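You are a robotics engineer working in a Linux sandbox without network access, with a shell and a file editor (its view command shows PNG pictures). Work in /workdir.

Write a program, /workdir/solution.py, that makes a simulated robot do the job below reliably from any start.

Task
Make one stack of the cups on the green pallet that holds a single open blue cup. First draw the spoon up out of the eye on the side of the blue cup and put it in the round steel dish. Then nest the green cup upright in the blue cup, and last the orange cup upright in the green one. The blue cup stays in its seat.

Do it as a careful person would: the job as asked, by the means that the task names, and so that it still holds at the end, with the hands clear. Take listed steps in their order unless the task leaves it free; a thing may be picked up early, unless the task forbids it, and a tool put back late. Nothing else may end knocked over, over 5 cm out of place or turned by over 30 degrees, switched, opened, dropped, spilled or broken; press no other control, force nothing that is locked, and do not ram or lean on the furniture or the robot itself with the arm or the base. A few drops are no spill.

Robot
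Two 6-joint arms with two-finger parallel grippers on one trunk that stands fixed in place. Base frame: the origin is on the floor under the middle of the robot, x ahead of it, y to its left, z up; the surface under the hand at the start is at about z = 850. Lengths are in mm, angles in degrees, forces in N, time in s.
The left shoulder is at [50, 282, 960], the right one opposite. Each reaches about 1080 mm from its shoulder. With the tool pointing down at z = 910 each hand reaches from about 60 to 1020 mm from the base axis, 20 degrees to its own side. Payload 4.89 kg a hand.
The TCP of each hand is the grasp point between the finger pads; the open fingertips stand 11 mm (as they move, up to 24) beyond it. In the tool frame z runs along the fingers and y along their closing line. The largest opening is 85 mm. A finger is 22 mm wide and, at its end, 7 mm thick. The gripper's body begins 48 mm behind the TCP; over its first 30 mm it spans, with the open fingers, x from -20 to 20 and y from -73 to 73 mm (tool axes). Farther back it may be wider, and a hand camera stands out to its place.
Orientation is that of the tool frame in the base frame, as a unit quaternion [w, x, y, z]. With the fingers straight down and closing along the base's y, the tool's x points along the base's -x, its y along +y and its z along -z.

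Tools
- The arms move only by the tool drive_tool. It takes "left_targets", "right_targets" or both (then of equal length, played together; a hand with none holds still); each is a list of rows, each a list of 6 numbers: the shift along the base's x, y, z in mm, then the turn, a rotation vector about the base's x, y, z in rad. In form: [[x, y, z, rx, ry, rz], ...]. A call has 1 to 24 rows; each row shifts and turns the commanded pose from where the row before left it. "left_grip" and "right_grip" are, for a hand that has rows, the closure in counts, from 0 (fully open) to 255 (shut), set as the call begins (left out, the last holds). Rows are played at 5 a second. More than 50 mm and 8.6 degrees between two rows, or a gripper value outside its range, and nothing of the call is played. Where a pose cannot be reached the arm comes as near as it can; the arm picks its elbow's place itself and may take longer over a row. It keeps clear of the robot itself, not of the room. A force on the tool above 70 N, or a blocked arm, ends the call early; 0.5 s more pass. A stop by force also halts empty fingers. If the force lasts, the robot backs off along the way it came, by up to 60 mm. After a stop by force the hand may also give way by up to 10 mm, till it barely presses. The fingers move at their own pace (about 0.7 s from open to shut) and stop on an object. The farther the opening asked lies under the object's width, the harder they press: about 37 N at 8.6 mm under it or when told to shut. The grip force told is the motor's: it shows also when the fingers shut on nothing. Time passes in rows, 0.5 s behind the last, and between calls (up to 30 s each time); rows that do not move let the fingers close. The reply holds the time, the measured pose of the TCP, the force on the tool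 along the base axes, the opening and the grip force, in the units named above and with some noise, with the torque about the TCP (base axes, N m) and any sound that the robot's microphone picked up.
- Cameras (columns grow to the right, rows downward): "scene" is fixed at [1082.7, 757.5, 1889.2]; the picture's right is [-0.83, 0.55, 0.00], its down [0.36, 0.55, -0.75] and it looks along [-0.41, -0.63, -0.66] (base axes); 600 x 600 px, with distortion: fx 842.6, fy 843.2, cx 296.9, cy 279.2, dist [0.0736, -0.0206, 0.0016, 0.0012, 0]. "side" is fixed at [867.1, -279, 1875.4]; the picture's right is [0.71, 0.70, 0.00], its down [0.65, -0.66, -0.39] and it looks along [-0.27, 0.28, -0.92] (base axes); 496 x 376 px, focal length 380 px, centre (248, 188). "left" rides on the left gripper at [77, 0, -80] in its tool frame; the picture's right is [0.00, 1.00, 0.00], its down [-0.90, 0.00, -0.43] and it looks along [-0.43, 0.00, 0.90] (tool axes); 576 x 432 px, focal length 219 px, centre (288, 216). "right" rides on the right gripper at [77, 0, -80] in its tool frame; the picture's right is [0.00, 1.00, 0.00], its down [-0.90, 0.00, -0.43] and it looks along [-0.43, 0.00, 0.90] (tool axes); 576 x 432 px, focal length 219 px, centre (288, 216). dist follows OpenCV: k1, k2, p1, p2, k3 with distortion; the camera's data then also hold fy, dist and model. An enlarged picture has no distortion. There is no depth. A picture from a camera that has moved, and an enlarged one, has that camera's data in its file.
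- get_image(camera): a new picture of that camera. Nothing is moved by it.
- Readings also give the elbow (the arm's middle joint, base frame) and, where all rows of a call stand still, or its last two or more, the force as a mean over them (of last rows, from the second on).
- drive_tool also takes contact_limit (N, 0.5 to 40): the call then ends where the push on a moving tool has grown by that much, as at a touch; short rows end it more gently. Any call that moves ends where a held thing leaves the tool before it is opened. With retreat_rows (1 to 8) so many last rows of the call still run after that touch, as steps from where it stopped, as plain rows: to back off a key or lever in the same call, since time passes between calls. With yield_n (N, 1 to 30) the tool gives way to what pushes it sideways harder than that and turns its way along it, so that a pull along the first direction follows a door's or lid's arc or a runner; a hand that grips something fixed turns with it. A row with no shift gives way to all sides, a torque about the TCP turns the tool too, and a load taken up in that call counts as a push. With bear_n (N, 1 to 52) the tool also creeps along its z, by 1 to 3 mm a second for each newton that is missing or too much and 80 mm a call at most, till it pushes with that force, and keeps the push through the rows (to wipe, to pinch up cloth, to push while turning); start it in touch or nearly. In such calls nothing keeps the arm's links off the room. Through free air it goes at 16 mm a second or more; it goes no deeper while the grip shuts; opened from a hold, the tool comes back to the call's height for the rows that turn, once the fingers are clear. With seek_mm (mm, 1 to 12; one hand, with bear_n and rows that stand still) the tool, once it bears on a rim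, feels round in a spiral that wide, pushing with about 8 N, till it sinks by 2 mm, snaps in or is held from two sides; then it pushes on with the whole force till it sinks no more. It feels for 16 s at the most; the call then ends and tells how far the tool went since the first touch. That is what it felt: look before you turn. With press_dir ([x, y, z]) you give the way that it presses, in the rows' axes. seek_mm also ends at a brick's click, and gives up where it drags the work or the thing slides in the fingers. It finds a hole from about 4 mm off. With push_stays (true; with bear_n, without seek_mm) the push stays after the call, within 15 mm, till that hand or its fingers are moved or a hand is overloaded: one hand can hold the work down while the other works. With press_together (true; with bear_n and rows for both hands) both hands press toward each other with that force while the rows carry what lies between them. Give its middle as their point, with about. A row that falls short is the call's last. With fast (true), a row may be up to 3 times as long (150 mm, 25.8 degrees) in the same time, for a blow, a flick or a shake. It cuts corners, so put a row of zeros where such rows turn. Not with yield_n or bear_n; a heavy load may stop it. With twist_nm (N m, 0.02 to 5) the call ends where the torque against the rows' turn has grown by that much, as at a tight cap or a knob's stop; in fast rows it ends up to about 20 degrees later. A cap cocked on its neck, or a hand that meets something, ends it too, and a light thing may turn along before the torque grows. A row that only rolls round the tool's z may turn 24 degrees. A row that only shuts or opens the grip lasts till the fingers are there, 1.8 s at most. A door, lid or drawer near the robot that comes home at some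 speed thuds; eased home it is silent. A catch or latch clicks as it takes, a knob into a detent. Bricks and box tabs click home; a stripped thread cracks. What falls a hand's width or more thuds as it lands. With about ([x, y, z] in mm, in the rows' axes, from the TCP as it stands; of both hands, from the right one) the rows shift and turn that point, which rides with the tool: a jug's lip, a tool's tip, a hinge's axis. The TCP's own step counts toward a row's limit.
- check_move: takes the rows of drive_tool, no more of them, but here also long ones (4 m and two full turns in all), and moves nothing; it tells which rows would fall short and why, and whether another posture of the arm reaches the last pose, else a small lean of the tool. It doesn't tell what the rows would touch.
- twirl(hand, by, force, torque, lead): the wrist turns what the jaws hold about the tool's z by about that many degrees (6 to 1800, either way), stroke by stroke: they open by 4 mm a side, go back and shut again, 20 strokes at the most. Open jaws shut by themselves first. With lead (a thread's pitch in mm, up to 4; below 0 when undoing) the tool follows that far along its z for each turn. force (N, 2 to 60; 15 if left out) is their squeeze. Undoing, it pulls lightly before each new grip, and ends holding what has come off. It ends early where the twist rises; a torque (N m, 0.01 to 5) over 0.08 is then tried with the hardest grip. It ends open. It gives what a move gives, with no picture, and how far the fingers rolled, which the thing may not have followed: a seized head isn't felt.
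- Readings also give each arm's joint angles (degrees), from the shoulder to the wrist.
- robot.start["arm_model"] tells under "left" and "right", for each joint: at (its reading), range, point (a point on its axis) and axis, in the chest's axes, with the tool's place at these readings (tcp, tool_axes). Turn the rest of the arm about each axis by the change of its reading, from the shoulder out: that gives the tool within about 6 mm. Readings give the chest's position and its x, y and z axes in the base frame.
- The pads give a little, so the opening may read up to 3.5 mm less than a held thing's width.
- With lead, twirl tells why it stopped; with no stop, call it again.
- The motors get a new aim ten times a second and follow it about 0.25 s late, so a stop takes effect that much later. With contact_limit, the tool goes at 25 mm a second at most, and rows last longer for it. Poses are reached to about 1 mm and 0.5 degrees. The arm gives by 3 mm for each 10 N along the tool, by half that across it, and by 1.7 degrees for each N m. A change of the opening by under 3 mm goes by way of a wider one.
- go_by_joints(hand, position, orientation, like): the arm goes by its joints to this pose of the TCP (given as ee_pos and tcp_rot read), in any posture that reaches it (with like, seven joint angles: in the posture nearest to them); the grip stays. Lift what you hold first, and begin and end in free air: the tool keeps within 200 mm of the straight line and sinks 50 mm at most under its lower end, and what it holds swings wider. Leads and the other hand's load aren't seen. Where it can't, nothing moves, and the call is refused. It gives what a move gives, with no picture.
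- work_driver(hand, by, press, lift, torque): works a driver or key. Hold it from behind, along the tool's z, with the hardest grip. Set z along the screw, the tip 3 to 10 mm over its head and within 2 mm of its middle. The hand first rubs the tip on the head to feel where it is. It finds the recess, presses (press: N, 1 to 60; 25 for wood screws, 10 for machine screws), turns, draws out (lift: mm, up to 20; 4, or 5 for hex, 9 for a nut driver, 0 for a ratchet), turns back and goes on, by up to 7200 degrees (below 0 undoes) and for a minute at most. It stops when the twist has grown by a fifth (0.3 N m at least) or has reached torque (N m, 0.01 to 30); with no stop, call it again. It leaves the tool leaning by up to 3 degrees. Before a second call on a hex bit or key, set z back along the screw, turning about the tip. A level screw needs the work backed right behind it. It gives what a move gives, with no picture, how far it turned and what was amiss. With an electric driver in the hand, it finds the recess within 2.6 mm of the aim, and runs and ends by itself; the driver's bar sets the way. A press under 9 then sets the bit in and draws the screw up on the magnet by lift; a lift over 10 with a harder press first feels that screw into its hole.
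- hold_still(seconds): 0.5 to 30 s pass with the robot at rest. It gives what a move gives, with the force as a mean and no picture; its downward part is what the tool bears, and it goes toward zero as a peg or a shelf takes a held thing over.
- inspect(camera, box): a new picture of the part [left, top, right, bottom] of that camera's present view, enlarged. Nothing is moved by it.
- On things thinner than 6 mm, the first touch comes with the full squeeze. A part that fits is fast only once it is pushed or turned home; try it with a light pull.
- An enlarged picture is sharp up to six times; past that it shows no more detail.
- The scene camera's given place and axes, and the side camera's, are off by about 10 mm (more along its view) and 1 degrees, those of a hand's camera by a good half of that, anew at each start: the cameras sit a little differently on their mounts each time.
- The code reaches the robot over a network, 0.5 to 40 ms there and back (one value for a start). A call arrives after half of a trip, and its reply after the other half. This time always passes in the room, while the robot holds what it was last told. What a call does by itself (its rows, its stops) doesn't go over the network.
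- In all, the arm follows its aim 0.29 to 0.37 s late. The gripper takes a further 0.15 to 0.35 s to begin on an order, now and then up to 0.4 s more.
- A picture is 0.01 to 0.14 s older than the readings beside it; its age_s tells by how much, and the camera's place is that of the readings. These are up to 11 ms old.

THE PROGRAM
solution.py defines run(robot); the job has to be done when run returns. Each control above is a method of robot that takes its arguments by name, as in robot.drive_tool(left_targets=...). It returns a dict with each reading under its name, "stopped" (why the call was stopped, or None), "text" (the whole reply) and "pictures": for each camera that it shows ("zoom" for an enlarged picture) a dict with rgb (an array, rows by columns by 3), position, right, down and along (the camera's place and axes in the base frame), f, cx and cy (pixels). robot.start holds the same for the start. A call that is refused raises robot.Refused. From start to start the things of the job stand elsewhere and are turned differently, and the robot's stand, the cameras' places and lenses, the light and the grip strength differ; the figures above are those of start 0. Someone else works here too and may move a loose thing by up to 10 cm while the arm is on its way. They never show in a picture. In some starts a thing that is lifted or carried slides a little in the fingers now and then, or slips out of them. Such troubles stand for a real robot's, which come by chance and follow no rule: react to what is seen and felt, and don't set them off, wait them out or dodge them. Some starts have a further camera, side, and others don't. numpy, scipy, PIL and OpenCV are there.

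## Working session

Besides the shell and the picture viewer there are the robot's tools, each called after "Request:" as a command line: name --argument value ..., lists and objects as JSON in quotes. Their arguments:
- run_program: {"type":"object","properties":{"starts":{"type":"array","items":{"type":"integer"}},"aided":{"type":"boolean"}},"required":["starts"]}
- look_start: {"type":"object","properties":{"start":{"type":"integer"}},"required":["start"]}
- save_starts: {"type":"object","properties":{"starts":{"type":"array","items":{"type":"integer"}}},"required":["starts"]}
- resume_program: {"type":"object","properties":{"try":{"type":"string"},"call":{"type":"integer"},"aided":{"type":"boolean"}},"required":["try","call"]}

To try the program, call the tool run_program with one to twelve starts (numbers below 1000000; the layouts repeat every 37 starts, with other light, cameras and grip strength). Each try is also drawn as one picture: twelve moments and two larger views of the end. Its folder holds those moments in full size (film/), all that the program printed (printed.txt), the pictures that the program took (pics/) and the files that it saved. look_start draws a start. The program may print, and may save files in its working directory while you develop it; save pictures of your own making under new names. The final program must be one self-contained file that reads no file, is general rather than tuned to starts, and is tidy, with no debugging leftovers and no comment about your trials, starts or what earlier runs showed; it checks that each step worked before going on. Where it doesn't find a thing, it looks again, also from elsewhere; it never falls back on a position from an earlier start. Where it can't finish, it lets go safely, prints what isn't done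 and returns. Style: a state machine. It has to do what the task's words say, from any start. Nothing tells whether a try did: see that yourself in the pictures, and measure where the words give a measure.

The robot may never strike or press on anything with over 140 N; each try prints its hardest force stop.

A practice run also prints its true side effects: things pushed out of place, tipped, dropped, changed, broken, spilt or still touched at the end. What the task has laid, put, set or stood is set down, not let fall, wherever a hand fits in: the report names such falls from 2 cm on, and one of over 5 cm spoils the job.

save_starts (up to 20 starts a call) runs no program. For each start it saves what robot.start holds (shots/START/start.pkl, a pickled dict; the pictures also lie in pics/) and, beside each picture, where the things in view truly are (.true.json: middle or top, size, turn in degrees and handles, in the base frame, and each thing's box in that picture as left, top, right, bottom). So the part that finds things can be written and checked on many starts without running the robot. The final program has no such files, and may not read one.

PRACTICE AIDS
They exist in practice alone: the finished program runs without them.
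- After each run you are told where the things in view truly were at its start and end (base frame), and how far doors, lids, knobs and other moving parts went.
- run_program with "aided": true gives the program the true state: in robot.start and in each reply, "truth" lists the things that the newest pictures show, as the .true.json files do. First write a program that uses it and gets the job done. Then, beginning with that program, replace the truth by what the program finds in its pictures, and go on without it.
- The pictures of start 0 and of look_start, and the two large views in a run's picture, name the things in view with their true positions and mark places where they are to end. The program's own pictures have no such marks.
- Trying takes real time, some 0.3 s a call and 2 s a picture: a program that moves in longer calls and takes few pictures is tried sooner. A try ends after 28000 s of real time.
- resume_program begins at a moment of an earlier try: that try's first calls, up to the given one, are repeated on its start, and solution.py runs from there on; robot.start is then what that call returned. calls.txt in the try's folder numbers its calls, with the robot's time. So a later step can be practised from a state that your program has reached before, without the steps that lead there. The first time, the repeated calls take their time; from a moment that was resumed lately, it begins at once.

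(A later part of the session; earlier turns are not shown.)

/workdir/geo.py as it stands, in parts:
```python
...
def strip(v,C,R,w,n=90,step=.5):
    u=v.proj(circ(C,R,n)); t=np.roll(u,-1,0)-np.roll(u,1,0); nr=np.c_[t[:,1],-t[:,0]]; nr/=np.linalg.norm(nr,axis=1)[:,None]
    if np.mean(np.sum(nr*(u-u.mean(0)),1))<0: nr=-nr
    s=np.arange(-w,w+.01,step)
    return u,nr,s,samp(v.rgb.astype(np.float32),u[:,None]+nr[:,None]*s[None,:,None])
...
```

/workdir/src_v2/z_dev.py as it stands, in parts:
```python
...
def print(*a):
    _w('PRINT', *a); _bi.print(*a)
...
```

```bash
cd /workdir && cat src/a_base.py src/b_picture.py src/d_motion.py
```

```text
"""Put the spoon of the blue cup in the steel dish, then nest the green and the orange cup in the blue one.

Lengths are in mm and angles in degrees, in the base frame unless a name says otherwise.
A pose is a pair (position, rotation matrix). A cup is given by the middle of its rim and by its
axis, which points from the bottom to the mouth.
"""
from collections import Counter, namedtuple
from enum import Enum
from itertools import islice, product

import cv2
import numpy as np
from scipy.ndimage import gaussian_filter, gaussian_filter1d
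from scipy.optimize import least_squares, minimize
from scipy.spatial.transform import Rotation

UP = np.array([0.0, 0.0, 1.0])
LEVEL_AXES = np.eye(3)[:2]
TOOL_DOWN = np.diag([-1.0, 1.0, -1.0])
TABLE_ABOUT = 850.0
FAR = 1e4

# The hand and the arm.
CAMERA_PLACE = np.array([77.0, 0.0, -80.0])
CAMERA_AXES = np.array([[0.0, -0.9015, -0.4328], [1.0, 0.0, 0.0], [0.0, -0.4328, 0.9015]])
FINGERTIP = 23.5
FINGER_WIDTH = 22.0
WRIST_BEHIND_TCP = 242.0
WRIST_LINK = 100.0
SHOULDER_OFFSET = 134.0
WIDE_OPEN = 85.0
MOST_ROWS = 24
SMALLEST_BOX = (100, 80)

# For each measure of an arm's posture: its limits, the easy range between them, and the strain per unit outside it.
ARM_RANGES = {
    "stretch": (200, 310, 740, 808, 1),
    "pitch": (-50, -15, 60, 75, 2),
    "roll": (-168, -120, 120, 168, 1),
    "twist": (-52, -32, 32, 52, 5),
    "crossing": (-120, -90, 45, 63, 6),
    "wrist ahead": (200, 240, FAR, FAR, 1),
}

# For the left arm, and mirrored for the right: where it rests, and the places from which and at which it surveys.
REST_PLACE = (340.0, 560.0, 1240.0)
SWEEPS = ((((340, 200, 1290), (620, 300, 850)), ((420, 470, 1290), (600, 30, 850))),
          (((640, 230, 1290), (800, 0, 850)), ((680, 360, 1290), (400, 50, 850))),
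          (((330, 120, 1290), (450, -120, 850)), ((560, 200, 1290), (560, 480, 850))))
WORK_MIDDLE = np.array([630.0, 0.0, 0.0])

# Views of the stack that tell the mount of a hand's camera: azimuth from the arm's side, elevation, distance, roll.
CALIBRATION_VIEWS = ((0, 45, 290, 0), (60, 55, 170, -90), (0, 32, 200, 0), (-60, 55, 170, 90), (0, 90, 200, None))

# The cups.
CUP_HEIGHT = 95.0
RIM_RADIUS = 41.3
MOUTH_RADIUS = 39.4
BOTTOM_RADIUS = 27.4
BAND_DEPTH = 24.0
BAND_MIDDLE = 58.0
BAND_RADIUS = 37.6
EYE_DEPTH = 14.0
EYE_REACH = 58.0
WALL_TAPER = 8.3
NEST_PITCH = 24.5
SEAT_HEIGHT = 27.7
PALLET_HEIGHT = 51.0
PINCH_DEPTH = 28.0
PINCH_SLANTS = (0.0, 30.0)
EYE_OUTLINE = (43 + 10.5j, 55 + 10.5j, 57.2 + 9.6j, 58 + 7.5j)
SLOT_OUTLINE = (48, 48 + 6j, 54.5 + 6j)

# The spoon. Its outlines are halves, from the widest part of its bowl, with the real axis toward the bowl's tip.
BOWL_WIDTH = 29.4
BOWL_OUTLINE = (-12.5 + 11.4j, -7 + 13.8j, -1 + 14.7j, 4 + 14.2j, 11 + 12.3j, 17.5 + 8.8j, 21.8 + 4.8j, 23.3 + 1.2j)
NECK_AND_HANDLE = (-12.5 + 11.4j, -17 + 6j, -21 + 2.8j, -30 + 2.2j, -50 + 3j, -72 + 4.5j, -83 + 3.8j, -89 + 1j)
SPOON_MIDDLE = -33.0
HANDLE_SLOPE = 10.7
BOWL_FROM_AXIS = 51.0
BOWL_ABOVE_RIM = 3.0

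# The dish.
DISH_RADIUS = 74.5
DISH_HEIGHT = 42.0
DISH_FLOOR = 14.0

STACK_ORDER = ("green", "orange")
MOST_STEPS = 120
MOST_REPEATS = 6

# Lowest hue, highest hue and least saturation; lime is the colour of the pallets.
COLOURS = {"blue": (185, 212, 0.6), "green": (112, 150, 0.3), "orange": (15, 40, 0.42), "lime": (80, 111, 0.6)}

State = Enum("State", "SURVEY FIND_SPOON DRAW_SPOON FETCH_SPOON DRAG_SPOON LAY_SPOON CHECK_STACK FIND_CUP "
                      "RAISE_CUP PINCH_CUP NEST_CUP SET_DOWN RECOVER DONE")


class Trouble(Exception):
    """A step did not work, and the job has to go on in another state."""

    def __init__(self, complaint, then=State.RECOVER):
        super().__init__(complaint)
        self.then = then


def require(condition, complaint, then=State.RECOVER):
    if not condition:
        raise Trouble(complaint, then)


# ---------------------------------------------------------------- geometry

def length(v):
    return np.linalg.norm(v, axis=-1)


def unit(v):
    return v / np.maximum(length(v), 1e-9)[..., None]


def dot(a, b):
    return np.sum(a * b, axis=-1)


def flat(v):
    return v * np.array([1.0, 1.0, 0.0])


def sin(angle):
    return np.sin(np.radians(angle))


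def cos(angle):
    return np.cos(np.radians(angle))


def heading(angle):
    return np.stack([cos(angle), sin(angle), np.zeros(np.shape(angle))], axis=-1)


def skyward(azimuth, elevation):
    return heading(azimuth) * cos(elevation) + UP * sin(elevation)


def at_height(point, height):
    return flat(point) + height * UP


def bearing(v):
    return np.degrees(np.arctan2(v[..., 1], v[..., 0]))


def angle_between(a, b):
    return np.degrees(np.arccos(np.clip(dot(unit(a), unit(b)), -1.0, 1.0)))


def turn(axis, angle):
    return Rotation.from_rotvec(np.multiply.outer(np.radians(angle), unit(axis))).as_matrix()


def turn_size(a, b):
    return np.degrees(Rotation.from_matrix(a @ np.swapaxes(b, -1, -2)).magnitude())


def frame(z, x):
    """The rotation with this z axis whose x axis lies nearest to x."""
    z = unit(z)
    x = unit(x - z * dot(x, z)[..., None])
    return np.stack([x, np.cross(z, x), np.broadcast_to(z, x.shape)], axis=-1)


def plane_axes(normal):
    return frame(normal, np.eye(3)[np.argmin(np.abs(normal))])


def stacked(poses):
    return tuple(np.array(part) for part in zip(*poses))


def backed_off(pose, distance):
    return pose[0] - distance * pose[1][:, 2], pose[1]


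def raised(pose, height):
    return pose[0] + height * UP, pose[1]


def circle(centre, axis, radius, count=24):
    return centre + radius * heading(np.arange(count) * 360.0 / count) @ plane_axes(axis).T


# ---------------------------------------------------------------- pictures

class Picture:
    """A camera picture with its projection. The mount is the camera's offset from its given place."""

    def __init__(self, data, mount=np.zeros(6)):
        self.rgb = np.ascontiguousarray(data["rgb"])
        self.size = np.array(self.rgb.shape[1::-1])
        self.given_position = np.array(data["position"], float)
        self.given_axes = frame(np.array(data["along"], float), np.array(data["right"], float))
        self.focal = np.array([data["f"], data.get("fy", data["f"])], float)
        self.middle = np.array([data["cx"], data["cy"]], float) - 0.5
        self.radial = np.array(data.get("dist", (0.0, 0.0)), float)[:2]
        self.set_mount(mount)

    def set_mount(self, mount):
        self.position = self.given_position + self.given_axes @ mount[:3]
        self.axes = self.given_axes @ Rotation.from_rotvec(np.radians(mount[3:])).as_matrix()

    def distortion(self, xy):
        square = np.minimum(dot(xy, xy), 1.0)[..., None]
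        return 1.0 + self.radial[0] * square + self.radial[1] * square ** 2

    def project(self, points):
        local = (points - self.position) @ self.axes
        xy = local[..., :2] / np.maximum(local[..., 2:], 1.0)
        return self.middle + self.focal * xy * self.distortion(xy)

    def on_plane(self, pixels, point, normal=UP):
        """Where the rays through these pixels meet a plane."""
        xy = seen = (pixels - self.middle) / self.focal
        for _ in range(3):
            xy = seen / self.distortion(xy)
        rays = np.concatenate([xy, np.ones_like(xy[..., :1])], axis=-1) @ self.axes.T
        return self.position + rays * ((point - self.position) @ normal / (rays @ normal))[..., None]

    def shows(self, points):
        pixels = self.project(points)
        return np.all((pixels >= 0) & (pixels <= self.size - 1), axis=-1)

    def pixels_per_mm(self, point):
        return self.focal[0] / max((point - self.position) @ self.axes[:, 2], 1.0)

    def sample(self, image, grid):
        """The image's values at a two-dimensional array of points in the room."""
        pixels = np.clip(self.project(grid), -9, 9999).astype(np.float32)
        return cv2.remap(image, pixels, None, cv2.INTER_LINEAR, borderMode=cv2.BORDER_REPLICATE)


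# ---------------------------------------------------------------- arms and free space

class Arm:
    """One arm: its readings, its reach, its moves and its camera."""

    def __init__(self, robot, name):
        self.robot, self.name = robot, name
        self.side = 1.0 if name == "left" else -1.0
        self.base = np.add(robot.start["chest position"], robot.start["arm_model"][name]["point"][0])
        self.reply = robot.start
        self.mount = np.zeros(6)
        self.calibrated = False

    @property
    def pose(self):
        w, x, y, z = self.reply[self.name + "_tcp_rot"]
        return np.array(self.reply[self.name + "_ee_pos"], float), Rotation.from_quat([x, y, z, w]).as_matrix()

    @property
    def opening(self):
        return self.reply[self.name + "_gripper_width"]

    @property
    def gripping(self):
        """Whether the fingers press on something between them."""
        return self.opening > 1.0 and self.reply[self.name + "_grasp_force"] > 2.0

    def distance_to(self, pose):
        return length(pose[0] - self.pose[0])

    def posture(self, position, rotation):
        """Shoulder azimuth, stretch, wrist pitch, wrist roll and the places of the wrist's joints at tool poses."""
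        x, z = rotation[..., 0], rotation[..., 2]
        wrist = position - WRIST_BEHIND_TCP * z
        span = wrist - self.base
        offset = np.arcsin(np.minimum(SHOULDER_OFFSET / length(flat(span)), 1.0))
        azimuth = bearing(span) + self.side * np.degrees(offset)
        ahead = heading(azimuth)
        link = unit(np.cross(z, np.cross(UP, ahead)))
        inner = span - WRIST_LINK * link
        stretch = np.hypot(dot(inner, ahead), inner[..., 2])
        pitch = np.degrees(np.arctan2(link[..., 2], dot(link, ahead)))
        roll = np.degrees(np.arctan2(dot(np.cross(x, link), z), -dot(link, x)))
        forearm = inner + self.side * SHOULDER_OFFSET * np.cross(UP, ahead)
        return azimuth, stretch, pitch, roll, self.base + np.stack([span, inner, forearm], axis=-2)

    def strain(self, position, rotation):
        """Zero for easy poses, growing toward the limits of the arm and infinite beyond them."""
        azimuth, stretch, pitch, roll, joints = self.posture(position, rotation)
        twist = 90 - angle_between(rotation[..., 2], heading(azimuth + 90))
        measures = {"stretch": stretch, "pitch": pitch, "roll": roll, "twist": twist,
                    "crossing": -self.side * azimuth, "wrist ahead": joints[..., 0, 0]}
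        strain = 0.0
        for name, value in measures.items():
            lowest, low, high, highest, weight = ARM_RANGES[name]
            beyond = weight * np.abs(value - np.clip(value, low, high))
            strain = strain + np.where((value > lowest) & (value < highest), beyond, np.inf)
        return strain

    def spheres(self, position, rotation, opening, load=()):
        """Spheres (x, y, z, radius) that cover the hand, its load and the wrist at tool poses."""
        half, tip = opening / 2, FINGERTIP - 12.5 * (opening / WIDE_OPEN) ** 2
        finger = [(x, half + 4, tip - back, 6.5) for x in (-5.5, 5.5) for back in (6.5, 18, 30)]
        finger += [(0, half + 15, tip - 54, 18), (0, half / 2 + 30, -62, 21)]
        body = [(0, 0, -85, 40), (0, 0, -125, 48), (0, 0, -170, 48), (82, 0, -92, 30), (55, 0, -125, 25)]
        parts = np.vstack([finger, np.multiply(finger, (1, -1, 1, 1)), body, *load])
        centres = position[..., None, :] + parts[:, :3] @ np.swapaxes(rotation, -1, -2)
        centres = np.concatenate([centres, self.posture(position, rotation)[4]], axis=-2)
        radii = np.broadcast_to(np.append(parts[:, 3], (65, 65, 60)), centres.shape[:-1])
        return np.concatenate([centres, radii[..., None]], axis=-1)

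    def line(self, goal, step):
        """Positions and rotations along a straight line. The tool turns the way round that the wrist allows."""
        position, rotation = self.pose
        begin, end = self.posture(position, rotation), self.posture(*goal)
        yaw = (end[0] - end[3]) - (begin[0] - begin[3])
        rest = Rotation.from_matrix(turn(UP, -yaw) @ goal[1] @ rotation.T).as_rotvec()
        angle = abs(yaw) + np.degrees(length(rest))
        share = np.linspace(0, 1, int(np.ceil(max(self.distance_to(goal) / step, angle / 8, 1))) + 1)
        rotations = turn(UP, yaw * share) @ Rotation.from_rotvec(np.outer(share, rest)).as_matrix() @ rotation
        return position + np.outer(share, goal[0] - position), rotations

    def steps(self, poses):
        """The shift and the turn from each pose to the next, beginning where the tool is."""
        positions, rotations = stacked([self.pose] + poses)
        turns = Rotation.from_matrix(rotations[1:] @ np.swapaxes(rotations[:-1], 1, 2)).as_rotvec()
        return np.hstack([np.diff(positions, axis=0), turns])

    def reaches(self, poses):
        some = [poses[index] for index in np.unique(np.linspace(0, len(poses) - 1, MOST_ROWS).round().astype(int))]
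        return "fall short" not in self.robot.check_move(**{self.name + "_targets": self.steps(some).tolist()})["text"]

    def follow(self, poses, opening=None, rest=1, **options):
        """Drive through these poses, with rows at rest in the end. True if the last pose was reached."""
        rows = []
        for step in self.steps(poses):
            count = int(np.ceil(max(length(step[:3]) / 42, np.degrees(length(step[3:])) / 8.4) - 1e-4))
            rows += [(step / count).tolist() for _ in range(count)]
        rows += [[0.0] * 6] * rest
        if opening is not None:
            options[self.name + "_grip"] = int(np.clip(round(255 - 3 * opening), 0, 255))
        for first in range(0, len(rows), MOST_ROWS):
            self.reply = self.robot.drive_tool(**{self.name + "_targets": rows[first:first + MOST_ROWS]}, **options)
            if self.reply["stopped"]:
                return False
        return self.distance_to(poses[-1]) < 14 and turn_size(self.pose[1], poses[-1][1]) < 7

    def move(self, goal, step, **options):
        return self.follow(list(zip(*self.line(goal, step))), **options)

    def shift(self, offset, step, **options):
        return self.move((self.pose[0] + offset, self.pose[1]), step, **options)

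    def grip(self, opening):
        self.follow([self.pose], opening, rest=4)

    def picture(self):
        return Picture(self.robot.get_image(camera=self.name)["pictures"][self.name], self.mount)

    def close_up(self, centre, radius):
        """An enlarged picture of a ball-shaped region."""
        position, rotation = self.pose
        local = ((centre - position) @ rotation - CAMERA_PLACE) @ CAMERA_AXES
        corners = local + radius * np.vstack([circle(np.zeros(3), unit(local), 1.1), unit(local)])
        view = self.robot.start["pictures"][self.name]
        size = np.array(view["rgb"].shape[1::-1])
        pixels = (view["cx"], view["cy"]) + view["f"] * corners[:, :2] / np.maximum(corners[:, 2:], 10)
        low = np.clip(pixels.min(axis=0), 0, size - SMALLEST_BOX)
        high = np.clip(pixels.max(axis=0), low + SMALLEST_BOX, size)
        reply = self.robot.inspect(camera=self.name, box=[int(value) for value in (*low, *high)])
        return Picture(reply["pictures"]["zoom"], self.mount)


class Room:
    """The table and the things on it, each as upright cylinders (x, y, radius, top)."""

    def __init__(self):
        self.table = TABLE_ABOUT
        self.things = {}

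    def put(self, name, centres, radius, height):
        """Note a thing, with its height above the table."""
        centres = np.reshape(centres, (-1, 3))
        self.things[name] = np.column_stack([centres[:, :2], np.full((len(centres), 2), (radius, self.table + height))])

    def remove(self, name):
        self.things.pop(name, None)

    def gaps(self, spheres, ignore):
        """Sideways and upward distances from the middles of spheres to every cylinder."""
        table = 0, 0, FAR, 0 if "table" in ignore else self.table
        cylinders = np.vstack([table] + [thing for name, thing in self.things.items() if name not in ignore])
        apart = np.hypot(spheres[..., :1] - cylinders[:, 0], spheres[..., 1:2] - cylinders[:, 1])
        return apart - cylinders[:, 2], spheres[..., 2:3] - cylinders[:, 3]

    def clearance(self, spheres, ignore=()):
        """The least distance of a set of spheres from the things, below zero where they overlap."""
        aside, above = self.gaps(spheres, ignore)
        outside = np.hypot(np.maximum(aside, 0), np.maximum(above, 0))
        return np.min(outside + np.minimum(np.maximum(aside, above), 0) - spheres[..., 3:], axis=(-1, -2))

    def lift_needed(self, spheres, margin):
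        aside, above = self.gaps(spheres, ())
        square = (spheres[..., 3:] + margin) ** 2 - np.maximum(aside, 0) ** 2
        lift = np.where(square > 0, np.sqrt(np.abs(square)) - above, 0)
        return np.maximum(lift.max(axis=(-1, -2)), 0)

    def cost(self, arm, poses, opening, ignore=()):
        """How hard it is for the arm to go through these poses: infinite if it cannot."""
        strain = arm.strain(*stacked(poses)).max()
        spheres = arm.spheres(*stacked(poses), opening)
        if not np.isfinite(strain) or np.min(spheres[..., 2] - spheres[..., 3]) < self.table - 5:
            return np.inf
        gap = self.clearance(spheres, ("table", arm.name, *ignore)).min()
        roll = abs(arm.posture(*poses[0])[3] - arm.posture(*arm.pose)[3])
        return strain + 4 * max(30 - gap, 0) + 20 * max(5 - gap, 0) + 0.1 * roll if gap > -25 else np.inf

    def route(self, arm, goal, opening, load):
        """The cheapest free path to a pose, round things or over them, or None. A load is carried low."""
        step = 25 if load else 40
        straight, rotations = arm.line(goal, step)
        if load:
            straight[1:-1, 2] = straight[:, 2].min()
        index = np.arange(len(straight))
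        aside, inward = unit(np.cross(UP, straight[-1] - straight[0])), unit(flat(arm.base - straight.mean(axis=0)))
        swerves = np.vstack([np.outer((0, 50, -50, 100, -100, 150, -150), aside), np.outer((70, 140, 220), inward)])
        slope = np.abs(np.subtract.outer(index, index)) * 1.2 * step
        best, lowest = None, np.inf
        for margin, risk in ((25, 0), (12, 130), (4, 210)):
            for swerve in swerves if risk < lowest else ():
                positions = straight + np.outer(np.sin(np.pi * index / index[-1]), swerve)
                least = positions[:, 2] + self.lift_needed(arm.spheres(positions, rotations, opening, load), margin)
                positions[:, 2] = np.max(least - slope, axis=1)
                lift = positions[:, 2] - straight[:, 2]
                strain = arm.strain(positions, rotations)[(index > 1) | (lift > 1) | (index == index[-1])].max()
                cost = risk + length(swerve) / 3 + lift.mean() + lift.max() + strain / 2
                if cost < lowest:
                    best, lowest = list(zip(positions, rotations)) + [goal], cost
        return best

    def travel(self, arm, poses, opening=None, load=()):
        """Go through free air to the first pose, provided that the arm could go on to the others. True if it went."""
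        path = self.route(arm, poses[0], max(arm.opening, opening or 0), load)
        if path is None or not arm.reaches(path + poses[1:]):
            return False
        arrived = arm.follow(path, opening, rest=2)
        require(not load or arm.gripping, "the load has slipped out of the fingers")
        require(arrived, f"the {arm.name} hand did not get where it was sent")
        return True

    def viewpoints(self, arm, target, toward, distance, roll, within):
        """Free tool poses whose camera sees the target, past the fingers, from about this direction; best first."""
        directions = np.vstack([toward, UP] + [skyward(np.arange(0, 360, 20.0), up) for up in (78, 64, 50, 36)])
        spins = turn(UP, np.arange(0, 360, 15.0))
        wanted, firmness = (arm.posture(*arm.pose)[3], 0.2) if roll is None else (roll, 1.0)
        options = []
        for direction in directions[angle_between(directions, toward) < within]:
            sight_line = np.array([(*(target + reach * direction), 20) for reach in range(110, distance, 20)])
            bias = 4 * angle_between(direction, toward) + 150 * (self.clearance(sight_line) < 0)
            for across in (0, 24, -24):
                rotations = plane_axes(-direction) @ spins @ plane_axes(line_of_sight(across)).T
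                positions = target + distance * direction - rotations @ CAMERA_PLACE
                cost = (bias + arm.strain(positions, rotations) + abs(across) / 2
                        + firmness * np.abs(arm.posture(positions, rotations)[3] - wanted)
                        + np.maximum(angle_between(rotations[..., 2], -UP) - 30, 0))
                options += [(cost[i], positions[i], rotations[i]) for i in np.flatnonzero(np.isfinite(cost))]
        for _, position, rotation in sorted(options, key=lambda option: option[0]):
            spheres = arm.spheres(position, rotation, WIDE_OPEN)
            if self.clearance(spheres) > 25 and np.min(spheres[:, 2] - spheres[:, 3]) > self.table + 105:
                yield position, rotation

    def face(self, arm, target, toward, distance, roll=None, within=50):
        """Bring the open hand's camera to a viewpoint of the target. True if it got there."""
        poses = islice(self.viewpoints(arm, target, toward, distance, roll, within), 10)
        return any(self.travel(arm, [pose], WIDE_OPEN) for pose in poses)


def line_of_sight(across=0.0):
    """A direction in the tool frame in which the hand's camera sees past the fingers."""
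    return CAMERA_AXES @ unit(np.array([np.tan(np.radians(across)), -0.28, 1.0]))
```

```bash
cd /workdir && cat src/c_see.py src/z_dev.py build.sh
```

```text
# ---------------------------------------------------------------- colours

def colour_mask(picture, colour):
    """The pixels of a colour, after the picture has been balanced on its bright grey parts."""
    rgb = cv2.blur(picture.rgb.astype(np.float32), (2, 2), anchor=(0, 0)) / 255
    some = rgb[::4, ::4].reshape(-1, 3)
    grey = some[np.argsort(some.min(axis=1))[int(0.7 * len(some)):]]
    tint = np.median(grey / np.maximum(grey.mean(axis=1, keepdims=True), 0.01), axis=0)
    hue, saturation, value = cv2.split(cv2.cvtColor(rgb / np.clip(tint, 0.8, 1.2), cv2.COLOR_RGB2HSV))
    low, high, least = COLOURS[colour]
    mask = ((hue > low) & (hue < high) & (saturation > least) & (value > 0.08)).astype(np.uint8)
    return cv2.morphologyEx(mask, cv2.MORPH_OPEN, np.ones((3, 3), np.uint8))


def work_area(height, step):
    x, y = np.meshgrid(np.arange(140.0, 1120, step), np.arange(-640.0, 640, step))
    return np.dstack([x, y, np.full(x.shape, height)])


def coverage(picture, colour, grid, blur):
    """For each grid point the share of its surroundings that has this colour in the picture."""
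    mask = colour_mask(picture, colour).astype(np.float32)
    return gaussian_filter(picture.sample(mask, grid) * picture.shows(grid), blur / length(grid[0, 1] - grid[0, 0]))


def peaks(score, grid, least, apart=90):
    """The separate high places of a score map, highest first."""
    score, found = score.copy(), []
    while score.max() > least and len(found) < 3:
        found.append(grid[np.unravel_index(score.argmax(), score.shape)])
        score[length(grid - found[-1]) < apart] = 0
    return found


def cup_spots(pictures, colour, table, least=0.3):
    """Where the coloured part of a cup may be, whether it stands or lies."""
    grid = work_area(table + (70 if colour == "blue" else 38), 5)
    votes = sum(np.minimum(coverage(picture, colour, grid, 20), 0.5) for picture in pictures)
    if colour == "blue":
        votes *= sum(coverage(picture, "lime", grid, 50) for picture in pictures) > 0.2
    return peaks(gaussian_filter(votes, 2), grid, least)


def pallet_cells(pictures, table):
    """Points that cover the pallets."""
    grid = work_area(table + 25, 5)
    seen = sum(picture.shows(grid) for picture in pictures)
    votes = sum(coverage(picture, "lime", grid, 12) > 0.2 for picture in pictures)
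    return grid[::4, ::4][((votes > 0.55 * seen) & (seen > 1))[::4, ::4]]


# ---------------------------------------------------------------- outlines

def log_image(picture, blur):
    return cv2.GaussianBlur(np.log(picture.rgb.astype(np.float32) + 25), (0, 0), max(blur, 0.5))


def edge_field(image, faint):
    """Each pixel's edge as a complex number with twice the angle of its normal, of size up to 1."""
    rows, columns = np.gradient(image, axis=(0, 1))
    slope = columns + 1j * rows
    return np.mean(slope ** 2, axis=2) / (np.mean(np.abs(slope) ** 2, axis=2) + faint ** 2)


def outline_fit(picture, curves, blur):
    """How well curves in the room, each a row of points, lie on the picture's edges: 1 at best."""
    blur *= picture.pixels_per_mm(curves[0, 0])
    edges = edge_field(log_image(picture, blur), 0.025 / blur)
    middles = (curves[:, 1:] + curves[:, :-1]) / 2
    found = picture.sample(np.dstack([edges.real, edges.imag]), middles) @ (1, 1j) * picture.shows(middles)
    along = np.diff(picture.project(curves) @ (1, 1j), axis=1)
    return -np.mean(np.real(found * np.exp(-2j * np.angle(along))), axis=1)


class Patch:
    """The edges of a picture, laid out on a plane."""

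    def __init__(self, picture, centre, half, step, axes=np.eye(3), faint=0.02):
        line = np.arange(-round(half / step), round(half / step) + 1) * step
        self.grid = centre + line[None, :, None] * axes[:, 0] + line[:, None, None] * axes[:, 1]
        self.step = step
        image = picture.sample(log_image(picture, 0.5 * step * picture.pixels_per_mm(centre)), self.grid)
        edges = edge_field(cv2.GaussianBlur(image, (0, 0), 0.7), faint)
        self.edges = (edges * picture.shows(self.grid)).astype(np.complex64)

    def match(self, *curves):
        """How well curves, each a row of complex points in mm, fit when shifted to each grid point: 1 at best."""
        points = np.concatenate([(curve[1:] + curve[:-1]) / 2 for curve in curves]) / self.step
        along = np.concatenate([np.diff(curve) for curve in curves])
        half = int(np.abs(points).max()) + 2
        kernel = np.zeros((2 * half + 1, 2 * half + 1), np.complex64)
        cells = np.round(points.imag).astype(int) + half, np.round(points.real).astype(int) + half
        np.add.at(kernel, cells, -along ** 2 / np.abs(along) / np.abs(along).sum())
        return sum(cv2.filter2D(part(self.edges).copy(), -1, part(kernel).copy(), borderType=cv2.BORDER_CONSTANT)
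                   for part in (np.real, np.imag))

    def best(self, score, within):
        """The highest score not farther than this from the patch's middle, and its place."""
        middle = len(score) // 2
        score[length(self.grid - self.grid[middle, middle]) > within] = -1
        index = np.unravel_index(score.argmax(), score.shape)
        return score[index], self.grid[index]


def ring(radius):
    return radius * np.exp(1j * np.linspace(0, 2 * np.pi, 241))


def ring_spots(pictures, centre, half, radius):
    """Where a level ring at the centre's height shows in several pictures whose places are only roughly known."""
    score = 0
    for picture in pictures:
        patch = Patch(picture, centre, half, radius / 18, faint=0.05)
        score = score + cv2.dilate(np.maximum(patch.match(ring(radius)), 0) ** 2, np.ones((5, 5)))
    return peaks(gaussian_filter(score, 1.5), patch.grid, 0.3)


def cup_tops(pictures, close, colour, table):
    """Where the top of a cup of this colour may be. Places at which the close pictures show a rim come first."""
    rims, others = [], []
    for spot in cup_spots(pictures, colour, table):
        spot = at_height(spot, table + CUP_HEIGHT + SEAT_HEIGHT * (colour == "blue"))
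        near = [rim for rim in ring_spots(close, spot, 100, MOUTH_RADIUS + 1) if length(rim - spot) < 55]
        (rims if near else others).append(near[0] if near else spot)
    return rims + others


def bare_cells(pictures, table):
    """Points around which the table looks empty."""
    votes, seen = 0, 0
    for picture in pictures:
        patch = Patch(picture, at_height(WORK_MIDDLE, table), 480, 4.0, faint=0.05)
        shown = picture.shows(patch.grid)
        votes = votes + shown * (cv2.blur(np.abs(patch.edges), (21, 21)) < 0.03)
        seen = seen + shown
    return patch.grid[::10, ::10][(votes > 0.45 * seen)[::10, ::10]]


def find_dish(picture, guess, within=115):
    """The score and the middle of the best fit of the dish's rim."""
    patch = Patch(picture, guess, DISH_RADIUS + within + 5, 1.5, faint=0.03)
    return patch.best(patch.match(ring(DISH_RADIUS)), within)


def mouth_edge(picture, rim, axis, width):
    """Pixels on the edge where the dark inside of a cup ends at its bright rim."""
    radii = MOUTH_RADIUS + np.arange(-width - 1, width + 1, 0.1)
    spokes = circle(np.zeros(3), axis, 1.0, 90)
    grid = rim + spokes[:, None] * radii[:, None]
    image = np.log(picture.rgb.astype(np.float32).mean(axis=2) + 10)
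    strip = gaussian_filter1d(picture.sample(image, grid), 0.7, axis=0, mode="wrap")
    rise = gaussian_filter1d(strip, 3.5, axis=1, order=1)[:, 10:-10] * 10
    strong = np.maximum(0.4 * rise.max(axis=1, keepdims=True), 0.03)
    crest = (rise[:, 1:-1] > strong) & (rise[:, 1:-1] >= rise[:, :-2]) & (rise[:, 1:-1] >= rise[:, 2:])
    index = np.arange(len(grid)), crest.argmax(axis=1) + 11
    bright = strip[index] > np.median(strip[index]) - 0.7
    return picture.project(grid[index][crest.any(axis=1) & bright & picture.shows(grid[index])])


def mouth_misfit(picture, pixels, rim, axis=UP):
    return length(picture.on_plane(pixels, rim, axis) - rim) - MOUTH_RADIUS


def fit_mouth(picture, rim, axis, hinges):
    """Refine a cup's pose on its mouth, letting it tilt about these hinges.

    Returns the share of the mouth that fits, the rim, the axis and the pixels.
    """
    sideways = np.cross(np.reshape(hinges, (-1, 3)), axis) / 57.3

    def misfit(x):
        return np.append(mouth_misfit(picture, pixels, rim + x[:3], unit(axis + x[3:] @ sideways)), x / 30)

    for width in (4.0, 2.5, 2.0):
        pixels = mouth_edge(picture, rim, axis, width)
        if len(pixels) < 20:
            return 0.0, rim, axis, pixels
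        x = least_squares(misfit, np.zeros(3 + len(sideways)), loss="cauchy", f_scale=0.3).x
        rim, axis = rim + x[:3], unit(axis + x[3:] @ sideways)
    good = np.abs(mouth_misfit(picture, pixels, rim, axis)) < 0.7
    return good.sum() / 90, rim, axis, pixels[good]


def find_mouth(picture, guess, within, depths=(0,), axis=UP, hinges=()):
    """Search for an open cup near a guess, at several depths along its axis, and fit it."""
    patches = [Patch(picture, guess + depth * axis, RIM_RADIUS + within + 5, 1.0, plane_axes(axis)) for depth in depths]
    tries = [patch.best(patch.match(ring(MOUTH_RADIUS), ring(RIM_RADIUS)), within) for patch in patches]
    tries.sort(key=lambda found: -found[0])
    return max((fit_mouth(picture, rim, axis, hinges) for _, rim in tries[:3]), key=lambda fit: fit[0])


def fit_mount(sightings, rim):
    """The camera's mount and the rim's middle that explain one nearly upright cup in several pictures."""

    def misfit(x):
        errors = []
        for picture, pixels in sightings:
            picture.set_mount(x[:6])
            errors.append(mouth_misfit(picture, pixels, x[6:9], unit(np.append(x[10:], 57.3))) - x[9])
        return np.concatenate(errors + [x[:3] / 20, x[3:6] / 2, x[9:] * (2, 1, 1)])

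    result = least_squares(misfit, np.r_[np.zeros(6), rim, np.zeros(3)], loss="soft_l1", f_scale=0.3)
    return result.x[:6], result.x[6:9], np.median(np.abs(misfit(result.x)))


def polyline(corners, spacing=1.0):
    corners = np.array(corners)
    reach = np.append(0, np.cumsum(np.abs(np.diff(corners))))
    return np.interp(np.arange(0, reach[-1], spacing), reach, corners)


def mirrored(half):
    """A curve that is even about the real axis, from its one half."""
    return polyline(list(half) + list(np.conj(half))[::-1])


def eye_fit(picture, rim, azimuths):
    """How well the top of a cup's eye, with its slot, fits at these azimuths."""
    outward, sideways = heading(azimuths)[:, None], heading(azimuths + 90)[:, None]
    return np.mean([outline_fit(picture, rim - EYE_DEPTH * UP + curve.real[:, None] * outward
                                + curve.imag[:, None] * sideways, 0.6)
                    for curve in (mirrored(EYE_OUTLINE), mirrored(SLOT_OUTLINE))], axis=0)


def bowl_fit(picture, widest, azimuths, blur):
    """How well the bowl of the standing spoon fits, given the middle of its widest part and where it faces."""
    curve = mirrored(BOWL_OUTLINE)
    sideways = heading(azimuths + 90)[..., None, :]
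    return outline_fit(picture, widest[:, None] + curve.real[:, None] * UP + curve.imag[:, None] * sideways, blur)


def find_lying_spoon(picture, centre, within):
    """The score, the middle and the heading (toward the bowl) of the best fit of a spoon on a level surface."""
    bowl = mirrored(BOWL_OUTLINE) - SPOON_MIDDLE
    handle = mirrored(NECK_AND_HANDLE) - SPOON_MIDDLE

    def search(patch, angles, within):
        spins = np.exp(1j * np.radians(angles))
        scores = (np.minimum(patch.match(bowl * spin), patch.match(handle * spin)) for spin in spins)
        fits = [(*patch.best(score, within), angle) for score, angle in zip(scores, angles)]
        return max(fits, key=lambda fit: fit[0])

    _, middle, angle = search(Patch(picture, centre, within + 60, 1.6, faint=0.04), np.arange(0, 360, 4), within)
    return search(Patch(picture, middle, 70, 0.8, faint=0.03), angle + np.arange(-4, 5), 6)


class Silhouette:
    """One colour in a scaled cutting of a picture, around a place where a cup may be."""

    def __init__(self, picture, colour, place):
        self.picture = picture
        self.scale = 0.6 / picture.pixels_per_mm(place)
        self.corner = picture.project(place) - 80 / self.scale
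        mask = cv2.blur(colour_mask(picture, colour) * 255, (int(1 / self.scale) | 1,) * 2)
        mask = cv2.warpAffine(mask, self.scale * np.column_stack([np.eye(2), -self.corner]), (160, 160))
        self.mask = cv2.morphologyEx(mask, cv2.MORPH_CLOSE, np.ones((7, 7)))

    def overlap(self, rim, axis):
        """How well the coloured part of a cup in this pose would cover the colour: 1 at best."""
        spokes = circle(np.zeros(3), axis, 1.0, 16)
        depths = np.array([0, BAND_DEPTH, BAND_DEPTH, CUP_HEIGHT])[:, None, None]
        radii = np.array([RIM_RADIUS, BAND_RADIUS + 2, BAND_RADIUS, BOTTOM_RADIUS])[:, None, None]
        rings = (self.picture.project(rim - depths * axis + radii * spokes) - self.corner) * self.scale
        rings = np.clip(rings * 16, -2e4, 2e4).astype(np.int32)
        shape = np.zeros_like(self.mask)
        cv2.fillConvexPoly(shape, cv2.convexHull(rings[2:].reshape(-1, 2)), 255, cv2.LINE_AA, 4)
        depth = (rim - self.picture.position) @ axis
        if not BAND_DEPTH < depth < CUP_HEIGHT:
            cover = rings[:2] if depth <= BAND_DEPTH else rings[3]
            cv2.fillConvexPoly(shape, cv2.convexHull(cover.reshape(-1, 2)), 0, cv2.LINE_AA, 4)
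        return cv2.sumElems(cv2.min(shape, self.mask))[0] / (cv2.sumElems(cv2.max(shape, self.mask))[0] + 1)


def fit_cup(silhouettes, guess):
    """The overlap, rim and axis of the cup that explains its colour in pictures from several sides."""

    def cup(x, start):
        axis = unit(start + plane_axes(start)[:, :2] @ x[3:] / 57.3)
        return x[:3] + BAND_MIDDLE * axis, axis

    def misfit(x, start):
        return 1 - np.mean([silhouette.overlap(*cup(x, start)) for silhouette in silhouettes])

    def improve(x, start, size, rounds):
        simplex = x + size * np.vstack([np.zeros(5), np.diag([1, 1, 0.6, 1.5, 1.5])])
        result = minimize(misfit, x, (start,), "Nelder-Mead", options={"initial_simplex": simplex, "maxfev": rounds})
        return result.fun, result.x, start

    middle = np.append(guess, (0, 0))
    starts = [UP, -UP] + list(heading(np.arange(0, 360, 45)) + np.tan(np.radians(WALL_TAPER)) * UP)
    fits = sorted((improve(middle, unit(start), 12, 90) for start in starts), key=lambda fit: fit[0])
    error, x, start = min((improve(x, start, 5, 250) for _, x, start in fits[:3]), key=lambda fit: fit[0])
    return (1 - error, *cup(x, start))


def cup_pose(pictures, colour, guess, table):
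    """The rim and axis of the cup near a guess in two pictures, or None if what they show is no such cup."""
    silhouettes = [Silhouette(picture, colour, guess) for picture in pictures]

    def open_above(rim, axis):
        return (max(silhouette.overlap(rim, axis) for silhouette in silhouettes) > 0.4
                and all(find_mouth(picture, rim, 15, (-6, 0, 6), axis)[0] > 0.6 for picture in pictures))

    rim = find_mouth(pictures[-1], at_height(guess, table + CUP_HEIGHT), 55)[1]
    if open_above(rim, UP):
        return rim, UP
    overlap, rim, axis = fit_cup(silhouettes, guess)
    if angle_between(axis, UP) < 30:
        return next(((rim, upright) for upright in (axis, UP) if open_above(rim, upright)), None)
    return (rim, axis) if overlap > 0.65 and (rim - BAND_MIDDLE * axis)[2] > table + 20 else None




# ======== development logging (not part of the final program)
import pickle as _pk, builtins as _bi, traceback as _tb, time as _tm, copy as _cp
_D = dict(log=[], f=None, t=0, robot=None, n=0)
def _w(*a):
    _D['f'].write(f"[{_D['t']:.1f}] " + ' '.join(str(x) for x in a) + '\n'); _D['f'].flush()
def print(*a):
    _w('PRINT', *a); _bi.print(*a)
def _fmt(x):
    if isinstance(x, Picture): return f'pic{getattr(x, "idx", "?")}'
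    if isinstance(x, np.ndarray): return str(np.round(x, 2 if np.abs(x).max(initial=0) < 30 else 1).tolist()) if x.size < 8 else f'arr{x.shape}max{x.max():.2f}'
    if isinstance(x, (list, tuple)): return '(' + ','.join(_fmt(y) for y in x[:8]) + ')'
    if isinstance(x, (float, np.floating)): return f'{x:.2f}'
    return str(x)[:40]
def _trace(owner, name, skip=0):
    f = owner[name] if isinstance(owner, dict) else getattr(owner, name)
    def g(*a, **k):
        r = f(*a, **k); _w('  ', name, _fmt(a[skip:skip + 2]), '->', _fmt(r)); return r
    if isinstance(owner, dict): owner[name] = g
    else: setattr(owner, name, g)
for _n in 'find_mouth fit_mount fit_cup cup_pose find_dish find_lying_spoon bowl_fit eye_fit cup_spots ring_spots'.split(): _trace(globals(), _n)
for _n in 'measure_hold note'.split(): _trace(Job, _n, 1)
_ov = Silhouette.overlap
def _overlap(s, *a):
    r = _ov(s, *a)
    if _D.get('state') == 'raise_cup': _w('   overlap', round(r, 2))
    return r
Silhouette.overlap = _overlap
_pi = Picture.__init__
def _pinit(s, data, *a):
    _pi(s, data, *a); s.idx = data.get('idx')
    if s.idx is not None: _D['log'][s.idx]['mount'] = a[0] if a else np.zeros(6)
Picture.__init__ = _pinit
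_fo = Arm.follow
_re = Arm.reaches
def _reaches(s, poses):
    r = _re(s, poses)
    if not r: _w('    REJECT', s.name, np.round(poses[-1][0]).tolist(), _D['text'][:200])
    return r
Arm.reaches = _reaches
def _follow(s, poses, *a, **k):
    r = _fo(s, poses, *a, **k); y = s.reply; P = [p[0] for p in poses]
    _w('    go', s.name, np.round(P[-1]).tolist(), 'n', len(P), 'err', np.round(s.pose[0] - P[-1], 1).tolist(), 'post', np.round(s.posture(*s.pose)[1:4]).tolist(), 'w', s.opening, y[s.name + '_grasp_force'], (y['stopped'] or '')[:90], 'THUD' * ('thud' in y['text']))
    return r
Arm.follow = _follow
def _state(name):
    f = getattr(Job, name)
    def g(s):
        _w('STATE', name); _D['state'] = name
        _D['snaps'].append(_cp.deepcopy(dict(t=_D['t'], state=name, things=s.room.things, table=s.room.table, arm=s.arm and s.arm.name, held=s.held and (type(s.held).__name__, s.held.__dict__),
            arms=[dict(mount=a.mount, calibrated=a.calibrated, reply={k: v for k, v in a.reply.items() if k.startswith(a.name)}) for a in s.arms],
            job={k: v for k, v in s.__dict__.items() if k not in ('robot', 'arms', 'arm', 'held', 'room')})))
        return f(s)
    g.__name__ = name; setattr(Job, name, g)
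for _s in list(State)[:-1]: _state(_s.name.lower())
_be = Job.begin
def _begin(s, plans, *a):
    p = _be(s, plans, *a); _w('    plan', round(float(p.cost)), 'of', sum(np.isfinite(q.cost) for q in plans), 'open', p.opening, _fmt(p.choice) if not isinstance(p.choice, tuple) or np.ndim(p.choice[0]) == 0 else ''); return p
Job.begin = _begin
class _Proxy:
    def __init__(s, r): s._r = r; s.start = r.start; s.Refused = r.Refused
    def __getattr__(s, n):
        f = getattr(s._r, n)
        def g(**k):
            y = f(**k); _D['n'] += 1; _D['text'] = y['text']
            if 'time' in y: _D['t'] = y['time']
            for c, p in y.get('pictures', {}).items():
                d = dict(p); d['png'] = cv2.imencode('.png', d.pop('rgb'))[1]; p['idx'] = len(_D['log'])
                _D['log'].append(dict(pic=d, tag=f"{_D.get('state')} {_D['t']:.0f}", arm=k.get('camera'), truth=y.get('truth'), call=_D['n']))
                if y.get('truth') and c == 'zoom':
                    _w('      truth', p['idx'], [(t['name'][:3], t['centre'], t['yaw'], t['tilt']) for t in y['truth'] if t['name'] in ('cup', 'coffee spoon', 'steel parts dish')])
            return y
        return g
def _harness(job): job.run()
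def run(robot):
    _D.update(log=[], snaps=[], f=open('dbg.txt', 'w'), t=0, n=0)
    try: _harness(Job(_Proxy(robot)))
    except Exception: _w(_tb.format_exc()); raise
    finally: _pk.dump(dict(log=_D['log'], snaps=_D['snaps'], start={k: v for k, v in robot.start.items() if k != 'pictures'}), open('log.pkl', 'wb')); _D['f'].close()
#!/bin/bash
# usage: build.sh [final | harness-file]
cd /workdir
cat src/a_base.py src/b_picture.py src/c_see.py src/d_motion.py src/e_job.py > solution.py
if [ "$1" != final ]; then cat src/z_dev.py $1 >> solution.py; fi
python -c "import solution"
```

```bash
cd /workdir && ls runs | tail -12; cat lg.py; for s in 24 25 61; do echo == $s; d=$(ls -d runs/036_start$s); grep -E "STATE|plan|truth|measure_hold" $d/dbg.txt | python -c "
import sys,re
last=None
for l in sys.stdin:
    if 'truth' in l:
        m=re.findall(r\"\('cup', (\[[^\]]*\]), ([-\d.]+), ([-\d.]+)\)\",l)
        b=[x for x in m if float(x[0].strip('[]').split(',')[0])>860]
        if b!=last: print(l.split()[0],b)
        last=b
    else: print(l.strip()[:150])
"; done
```

```text
035_start23
035_start24
035_start25
035_start29
036_start23
036_start24
036_start25
036_start29
036_start60
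036_start61
036_start62
036_start66
import sys,re
# usage: lg.py run t0 t1 [keep-regex]
run,t0,t1=sys.argv[1],float(sys.argv[2]),float(sys.argv[3])
last={}
for l in open(f'runs/{run}/dbg.txt'):
    m=re.match(r'\[([\d.]+)\]',l)
    if m and not t0<=float(m[1])<=t1: continue
    if len(sys.argv)>4 and not re.search(sys.argv[4],l): continue
    if len(sys.argv)<=4 and re.search(r'ring_spots|note \(',l): continue
    if 'truth' in l:
        items=re.findall(r"\('\w+', [^)]*\)",l); new=[i for i in items if i not in last]; last=set(items)|set(last)
        if not new: continue
        l=l[:l.index('[(')]+' '.join(new)
    l=re.sub(r',arr\(\d+, 2\)max[\d.]+','',l); l=re.sub(r'\.0(?=[],)])','',l); l=re.sub(r' +',' ',l).replace(', ',',')
    l=re.sub(r'stopped in row (\d+) \(\w+ hand\): ',r'STOP\1 ',l).replace('the force on the tool changed by as much as was asked; the','touch')
    print(l.rstrip()[:190])
== 24
[0.0] STATE survey
[19.8] STATE find_spoon
[25.4] [('[902.0, -33.0, 925.0]', '-100.0', '0')]
[52.6] STATE draw_spoon
[61.3]     plan 42 of 15 open 44 <<run_path>.HeldSpoon object at 0x7f59d9
[70.7] STATE lay_spoon
[75.9]     plan 24 of 14 open 45 105
[75.9] [('[902.0, -33.0, 925.0]', '-99.0', '0')]
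[87.1] STATE check_stack
[90.7] STATE find_cup
[98.6] STATE pinch_cup
[107.5]     plan 62 of 100 open 26 (525.00,-1,30.00)
[109.1] STATE find_cup
[117.5] STATE pinch_cup
[128.9]     plan 66 of 89 open 26 (521.00,-1,30.00)
[137.5] STATE nest_cup
[141.8]     plan 15 of 13 open 20 (-129.90,8)
[141.8] [('[904.0, -36.0, 1040.0]', '-45.0', '8'), ('[902.0, -33.0, 925.0]', '-99.0', '0')]
[141.8]    measure_hold () -> 7.31
[144.3]     plan 24 of 13 open 20 (-129.90,8)
[144.3] [('[908.0, -36.0, 1034.0]', '-45.0', '7'), ('[902.0, -33.0, 925.0]', '-99.0', '0')]
[144.3]    measure_hold () -> 0.42
[154.1] STATE check_stack
[156.4] [('[911.0, -33.0, 950.0]', '-46.0', '0'), ('[904.0, -35.0, 925.0]', '-99.0', '0')]
[156.4] STATE find_cup
[192.9] STATE pinch_cup
[199.7]     plan 102 of 51 open 26 (503.00,-1,30.00)
[208.5] STATE nest_cup
[212.8]     plan 63 of 6 open 20 (177.13,8)
[212.8] [('[911.0, -33.0, 950.0]', '-46.0', '0'), ('[904.0, -35.0, 925.0]', '-99.0', '0'), ('[890.0, -26.0, 1062.0]', '172.0', '8')]
[212.8]    measure_hold () -> 6.91
[215.2]     plan 68 of 6 open 20 (177.13,8)
[215.2] [('[911.0, -33.0, 950.0]', '-46.0', '0'), ('[904.0, -35.0, 925.0]', '-99.0', '0'), ('[892.0, -28.0, 1058.0]', '172.0', '7')]
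[215.2]    measure_hold () -> 0.25
[225.1] STATE check_stack
[226.8] [('[909.0, -37.0, 950.0]', '-46.0', '0'), ('[902.0, -39.0, 925.0]', '-99.0', '0'), ('[895.0, -29.0, 975.0]', '171.0', '0')]
== 25
[0.0] STATE survey
[19.2] STATE find_spoon
[24.4] [('[902.0, -20.0, 925.0]', '-100.0', '0')]
[50.7] STATE draw_spoon
[58.9]     plan 42 of 15 open 44 <<run_path>.HeldSpoon object at 0x7ff71a
[66.7] STATE lay_spoon
[71.0]     plan 23 of 15 open 45 105
[71.0] [('[901.0, -18.0, 925.0]', '-99.0', '0')]
[82.0] STATE check_stack
[85.1] STATE find_cup
[93.0] STATE pinch_cup
[100.0]     plan 66 of 99 open 26 (187.00,-1,30.00)
[109.4] STATE nest_cup
[114.5]     plan 23 of 13 open 20 (-129.03,8)
[114.5] [('[895.0, -5.0, 1035.0]', '118.0', '10'), ('[901.0, -18.0, 925.0]', '-99.0', '0')]
[114.5]    measure_hold () -> 9.87
[117.2]     plan 37 of 11 open 20 (-129.03,8)
[117.2] [('[897.0, -11.0, 1035.0]', '120.0', '7'), ('[901.0, -18.0, 925.0]', '-99.0', '0')]
[117.2]    measure_hold () -> 0.56
[126.3] STATE check_stack
[128.5] [('[900.0, -7.0, 949.0]', '120.0', '1'), ('[903.0, -22.0, 925.0]', '-104.0', '0')]
[128.5] STATE find_cup
[136.2] STATE pinch_cup
[143.8]     plan 63 of 54 open 26 (537.00,-1,30.00)
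[153.9] STATE nest_cup
[157.9]     plan 29 of 11 open 20 (-129.32,8)
[157.9] [('[900.0, -7.0, 949.0]', '120.0', '1'), ('[903.0, -22.0, 925.0]', '-104.0', '0'), ('[904.0, -29.0, 1062.0]', '-63.0', '8')]
[157.9]    measure_hold () -> 7.30
[160.2]     plan 36 of 12 open 20 (-129.32,8)
[160.2] [('[900.0, -7.0, 949.0]', '120.0', '1'), ('[903.0, -22.0, 925.0]', '-104.0', '0'), ('[907.0, -27.0, 1057.0]', '-63.0', '7')]
[160.2]    measure_hold () -> 0.33
[169.5] STATE check_stack
[171.1] [('[903.0, -11.0, 949.0]', '119.0', '1'), ('[905.0, -27.0, 925.0]', '-105.0', '0'), ('[911.0, -26.0, 972.0]', '-61.0', '0')]
== 61
[0.0] STATE survey
[19.2] STATE find_spoon
[24.2] [('[902.0, -33.0, 925.0]', '-100.0', '0')]
[50.9] STATE draw_spoon
[59.3]     plan 41 of 15 open 44 <<run_path>.HeldSpoon object at 0x7f395f
[68.5] STATE lay_spoon
[73.0]     plan 24 of 14 open 45 105
[73.0] [('[903.0, -32.0, 925.0]', '-102.0', '0')]
[83.7] STATE check_stack
[87.2] STATE find_cup
[94.8] STATE pinch_cup
[103.3]     plan 63 of 100 open 26 (525.00,-1,30.00)
[111.8] STATE nest_cup
[116.1]     plan 17 of 13 open 20 (-129.89,8)
[116.1] [('[906.0, -34.0, 1038.0]', '-45.0', '9'), ('[903.0, -32.0, 925.0]', '-102.0', '0')]
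[116.1]    measure_hold () -> 8.07
[118.3]     plan 27 of 12 open 20 (-129.89,8)
[118.3] [('[910.0, -37.0, 1034.0]', '-44.0', '7'), ('[903.0, -32.0, 925.0]', '-102.0', '0')]
[118.3]    measure_hold () -> 0.45
[127.7] STATE check_stack
[129.3] [('[913.0, -33.0, 950.0]', '-46.0', '0'), ('[906.0, -35.0, 925.0]', '-99.0', '0')]
[129.3] STATE find_cup
[165.2] STATE pinch_cup
[171.5]     plan 104 of 51 open 26 (503.00,-1,30.00)
[180.0] STATE nest_cup
[184.2]     plan 64 of 6 open 20 (177.16,8)
[184.2] [('[913.0, -33.0, 950.0]', '-46.0', '0'), ('[906.0, -35.0, 925.0]', '-99.0', '0'), ('[892.0, -25.0, 1062.0]', '172.0', '8')]
[184.2]    measure_hold () -> 6.07
[186.6]     plan 68 of 6 open 20 (177.16,8)
[186.6] [('[913.0, -33.0, 950.0]', '-46.0', '0'), ('[906.0, -35.0, 925.0]', '-99.0', '0'), ('[893.0, -28.0, 1058.0]', '172.0', '7')]
[186.6]    measure_hold () -> 0.54
[195.9] STATE check_stack
[197.5] [('[912.0, -35.0, 950.0]', '-45.0', '0'), ('[905.0, -38.0, 925.0]', '-97.0', '0'), ('[898.0, -28.0, 975.0]', '173.0', '0')]
```

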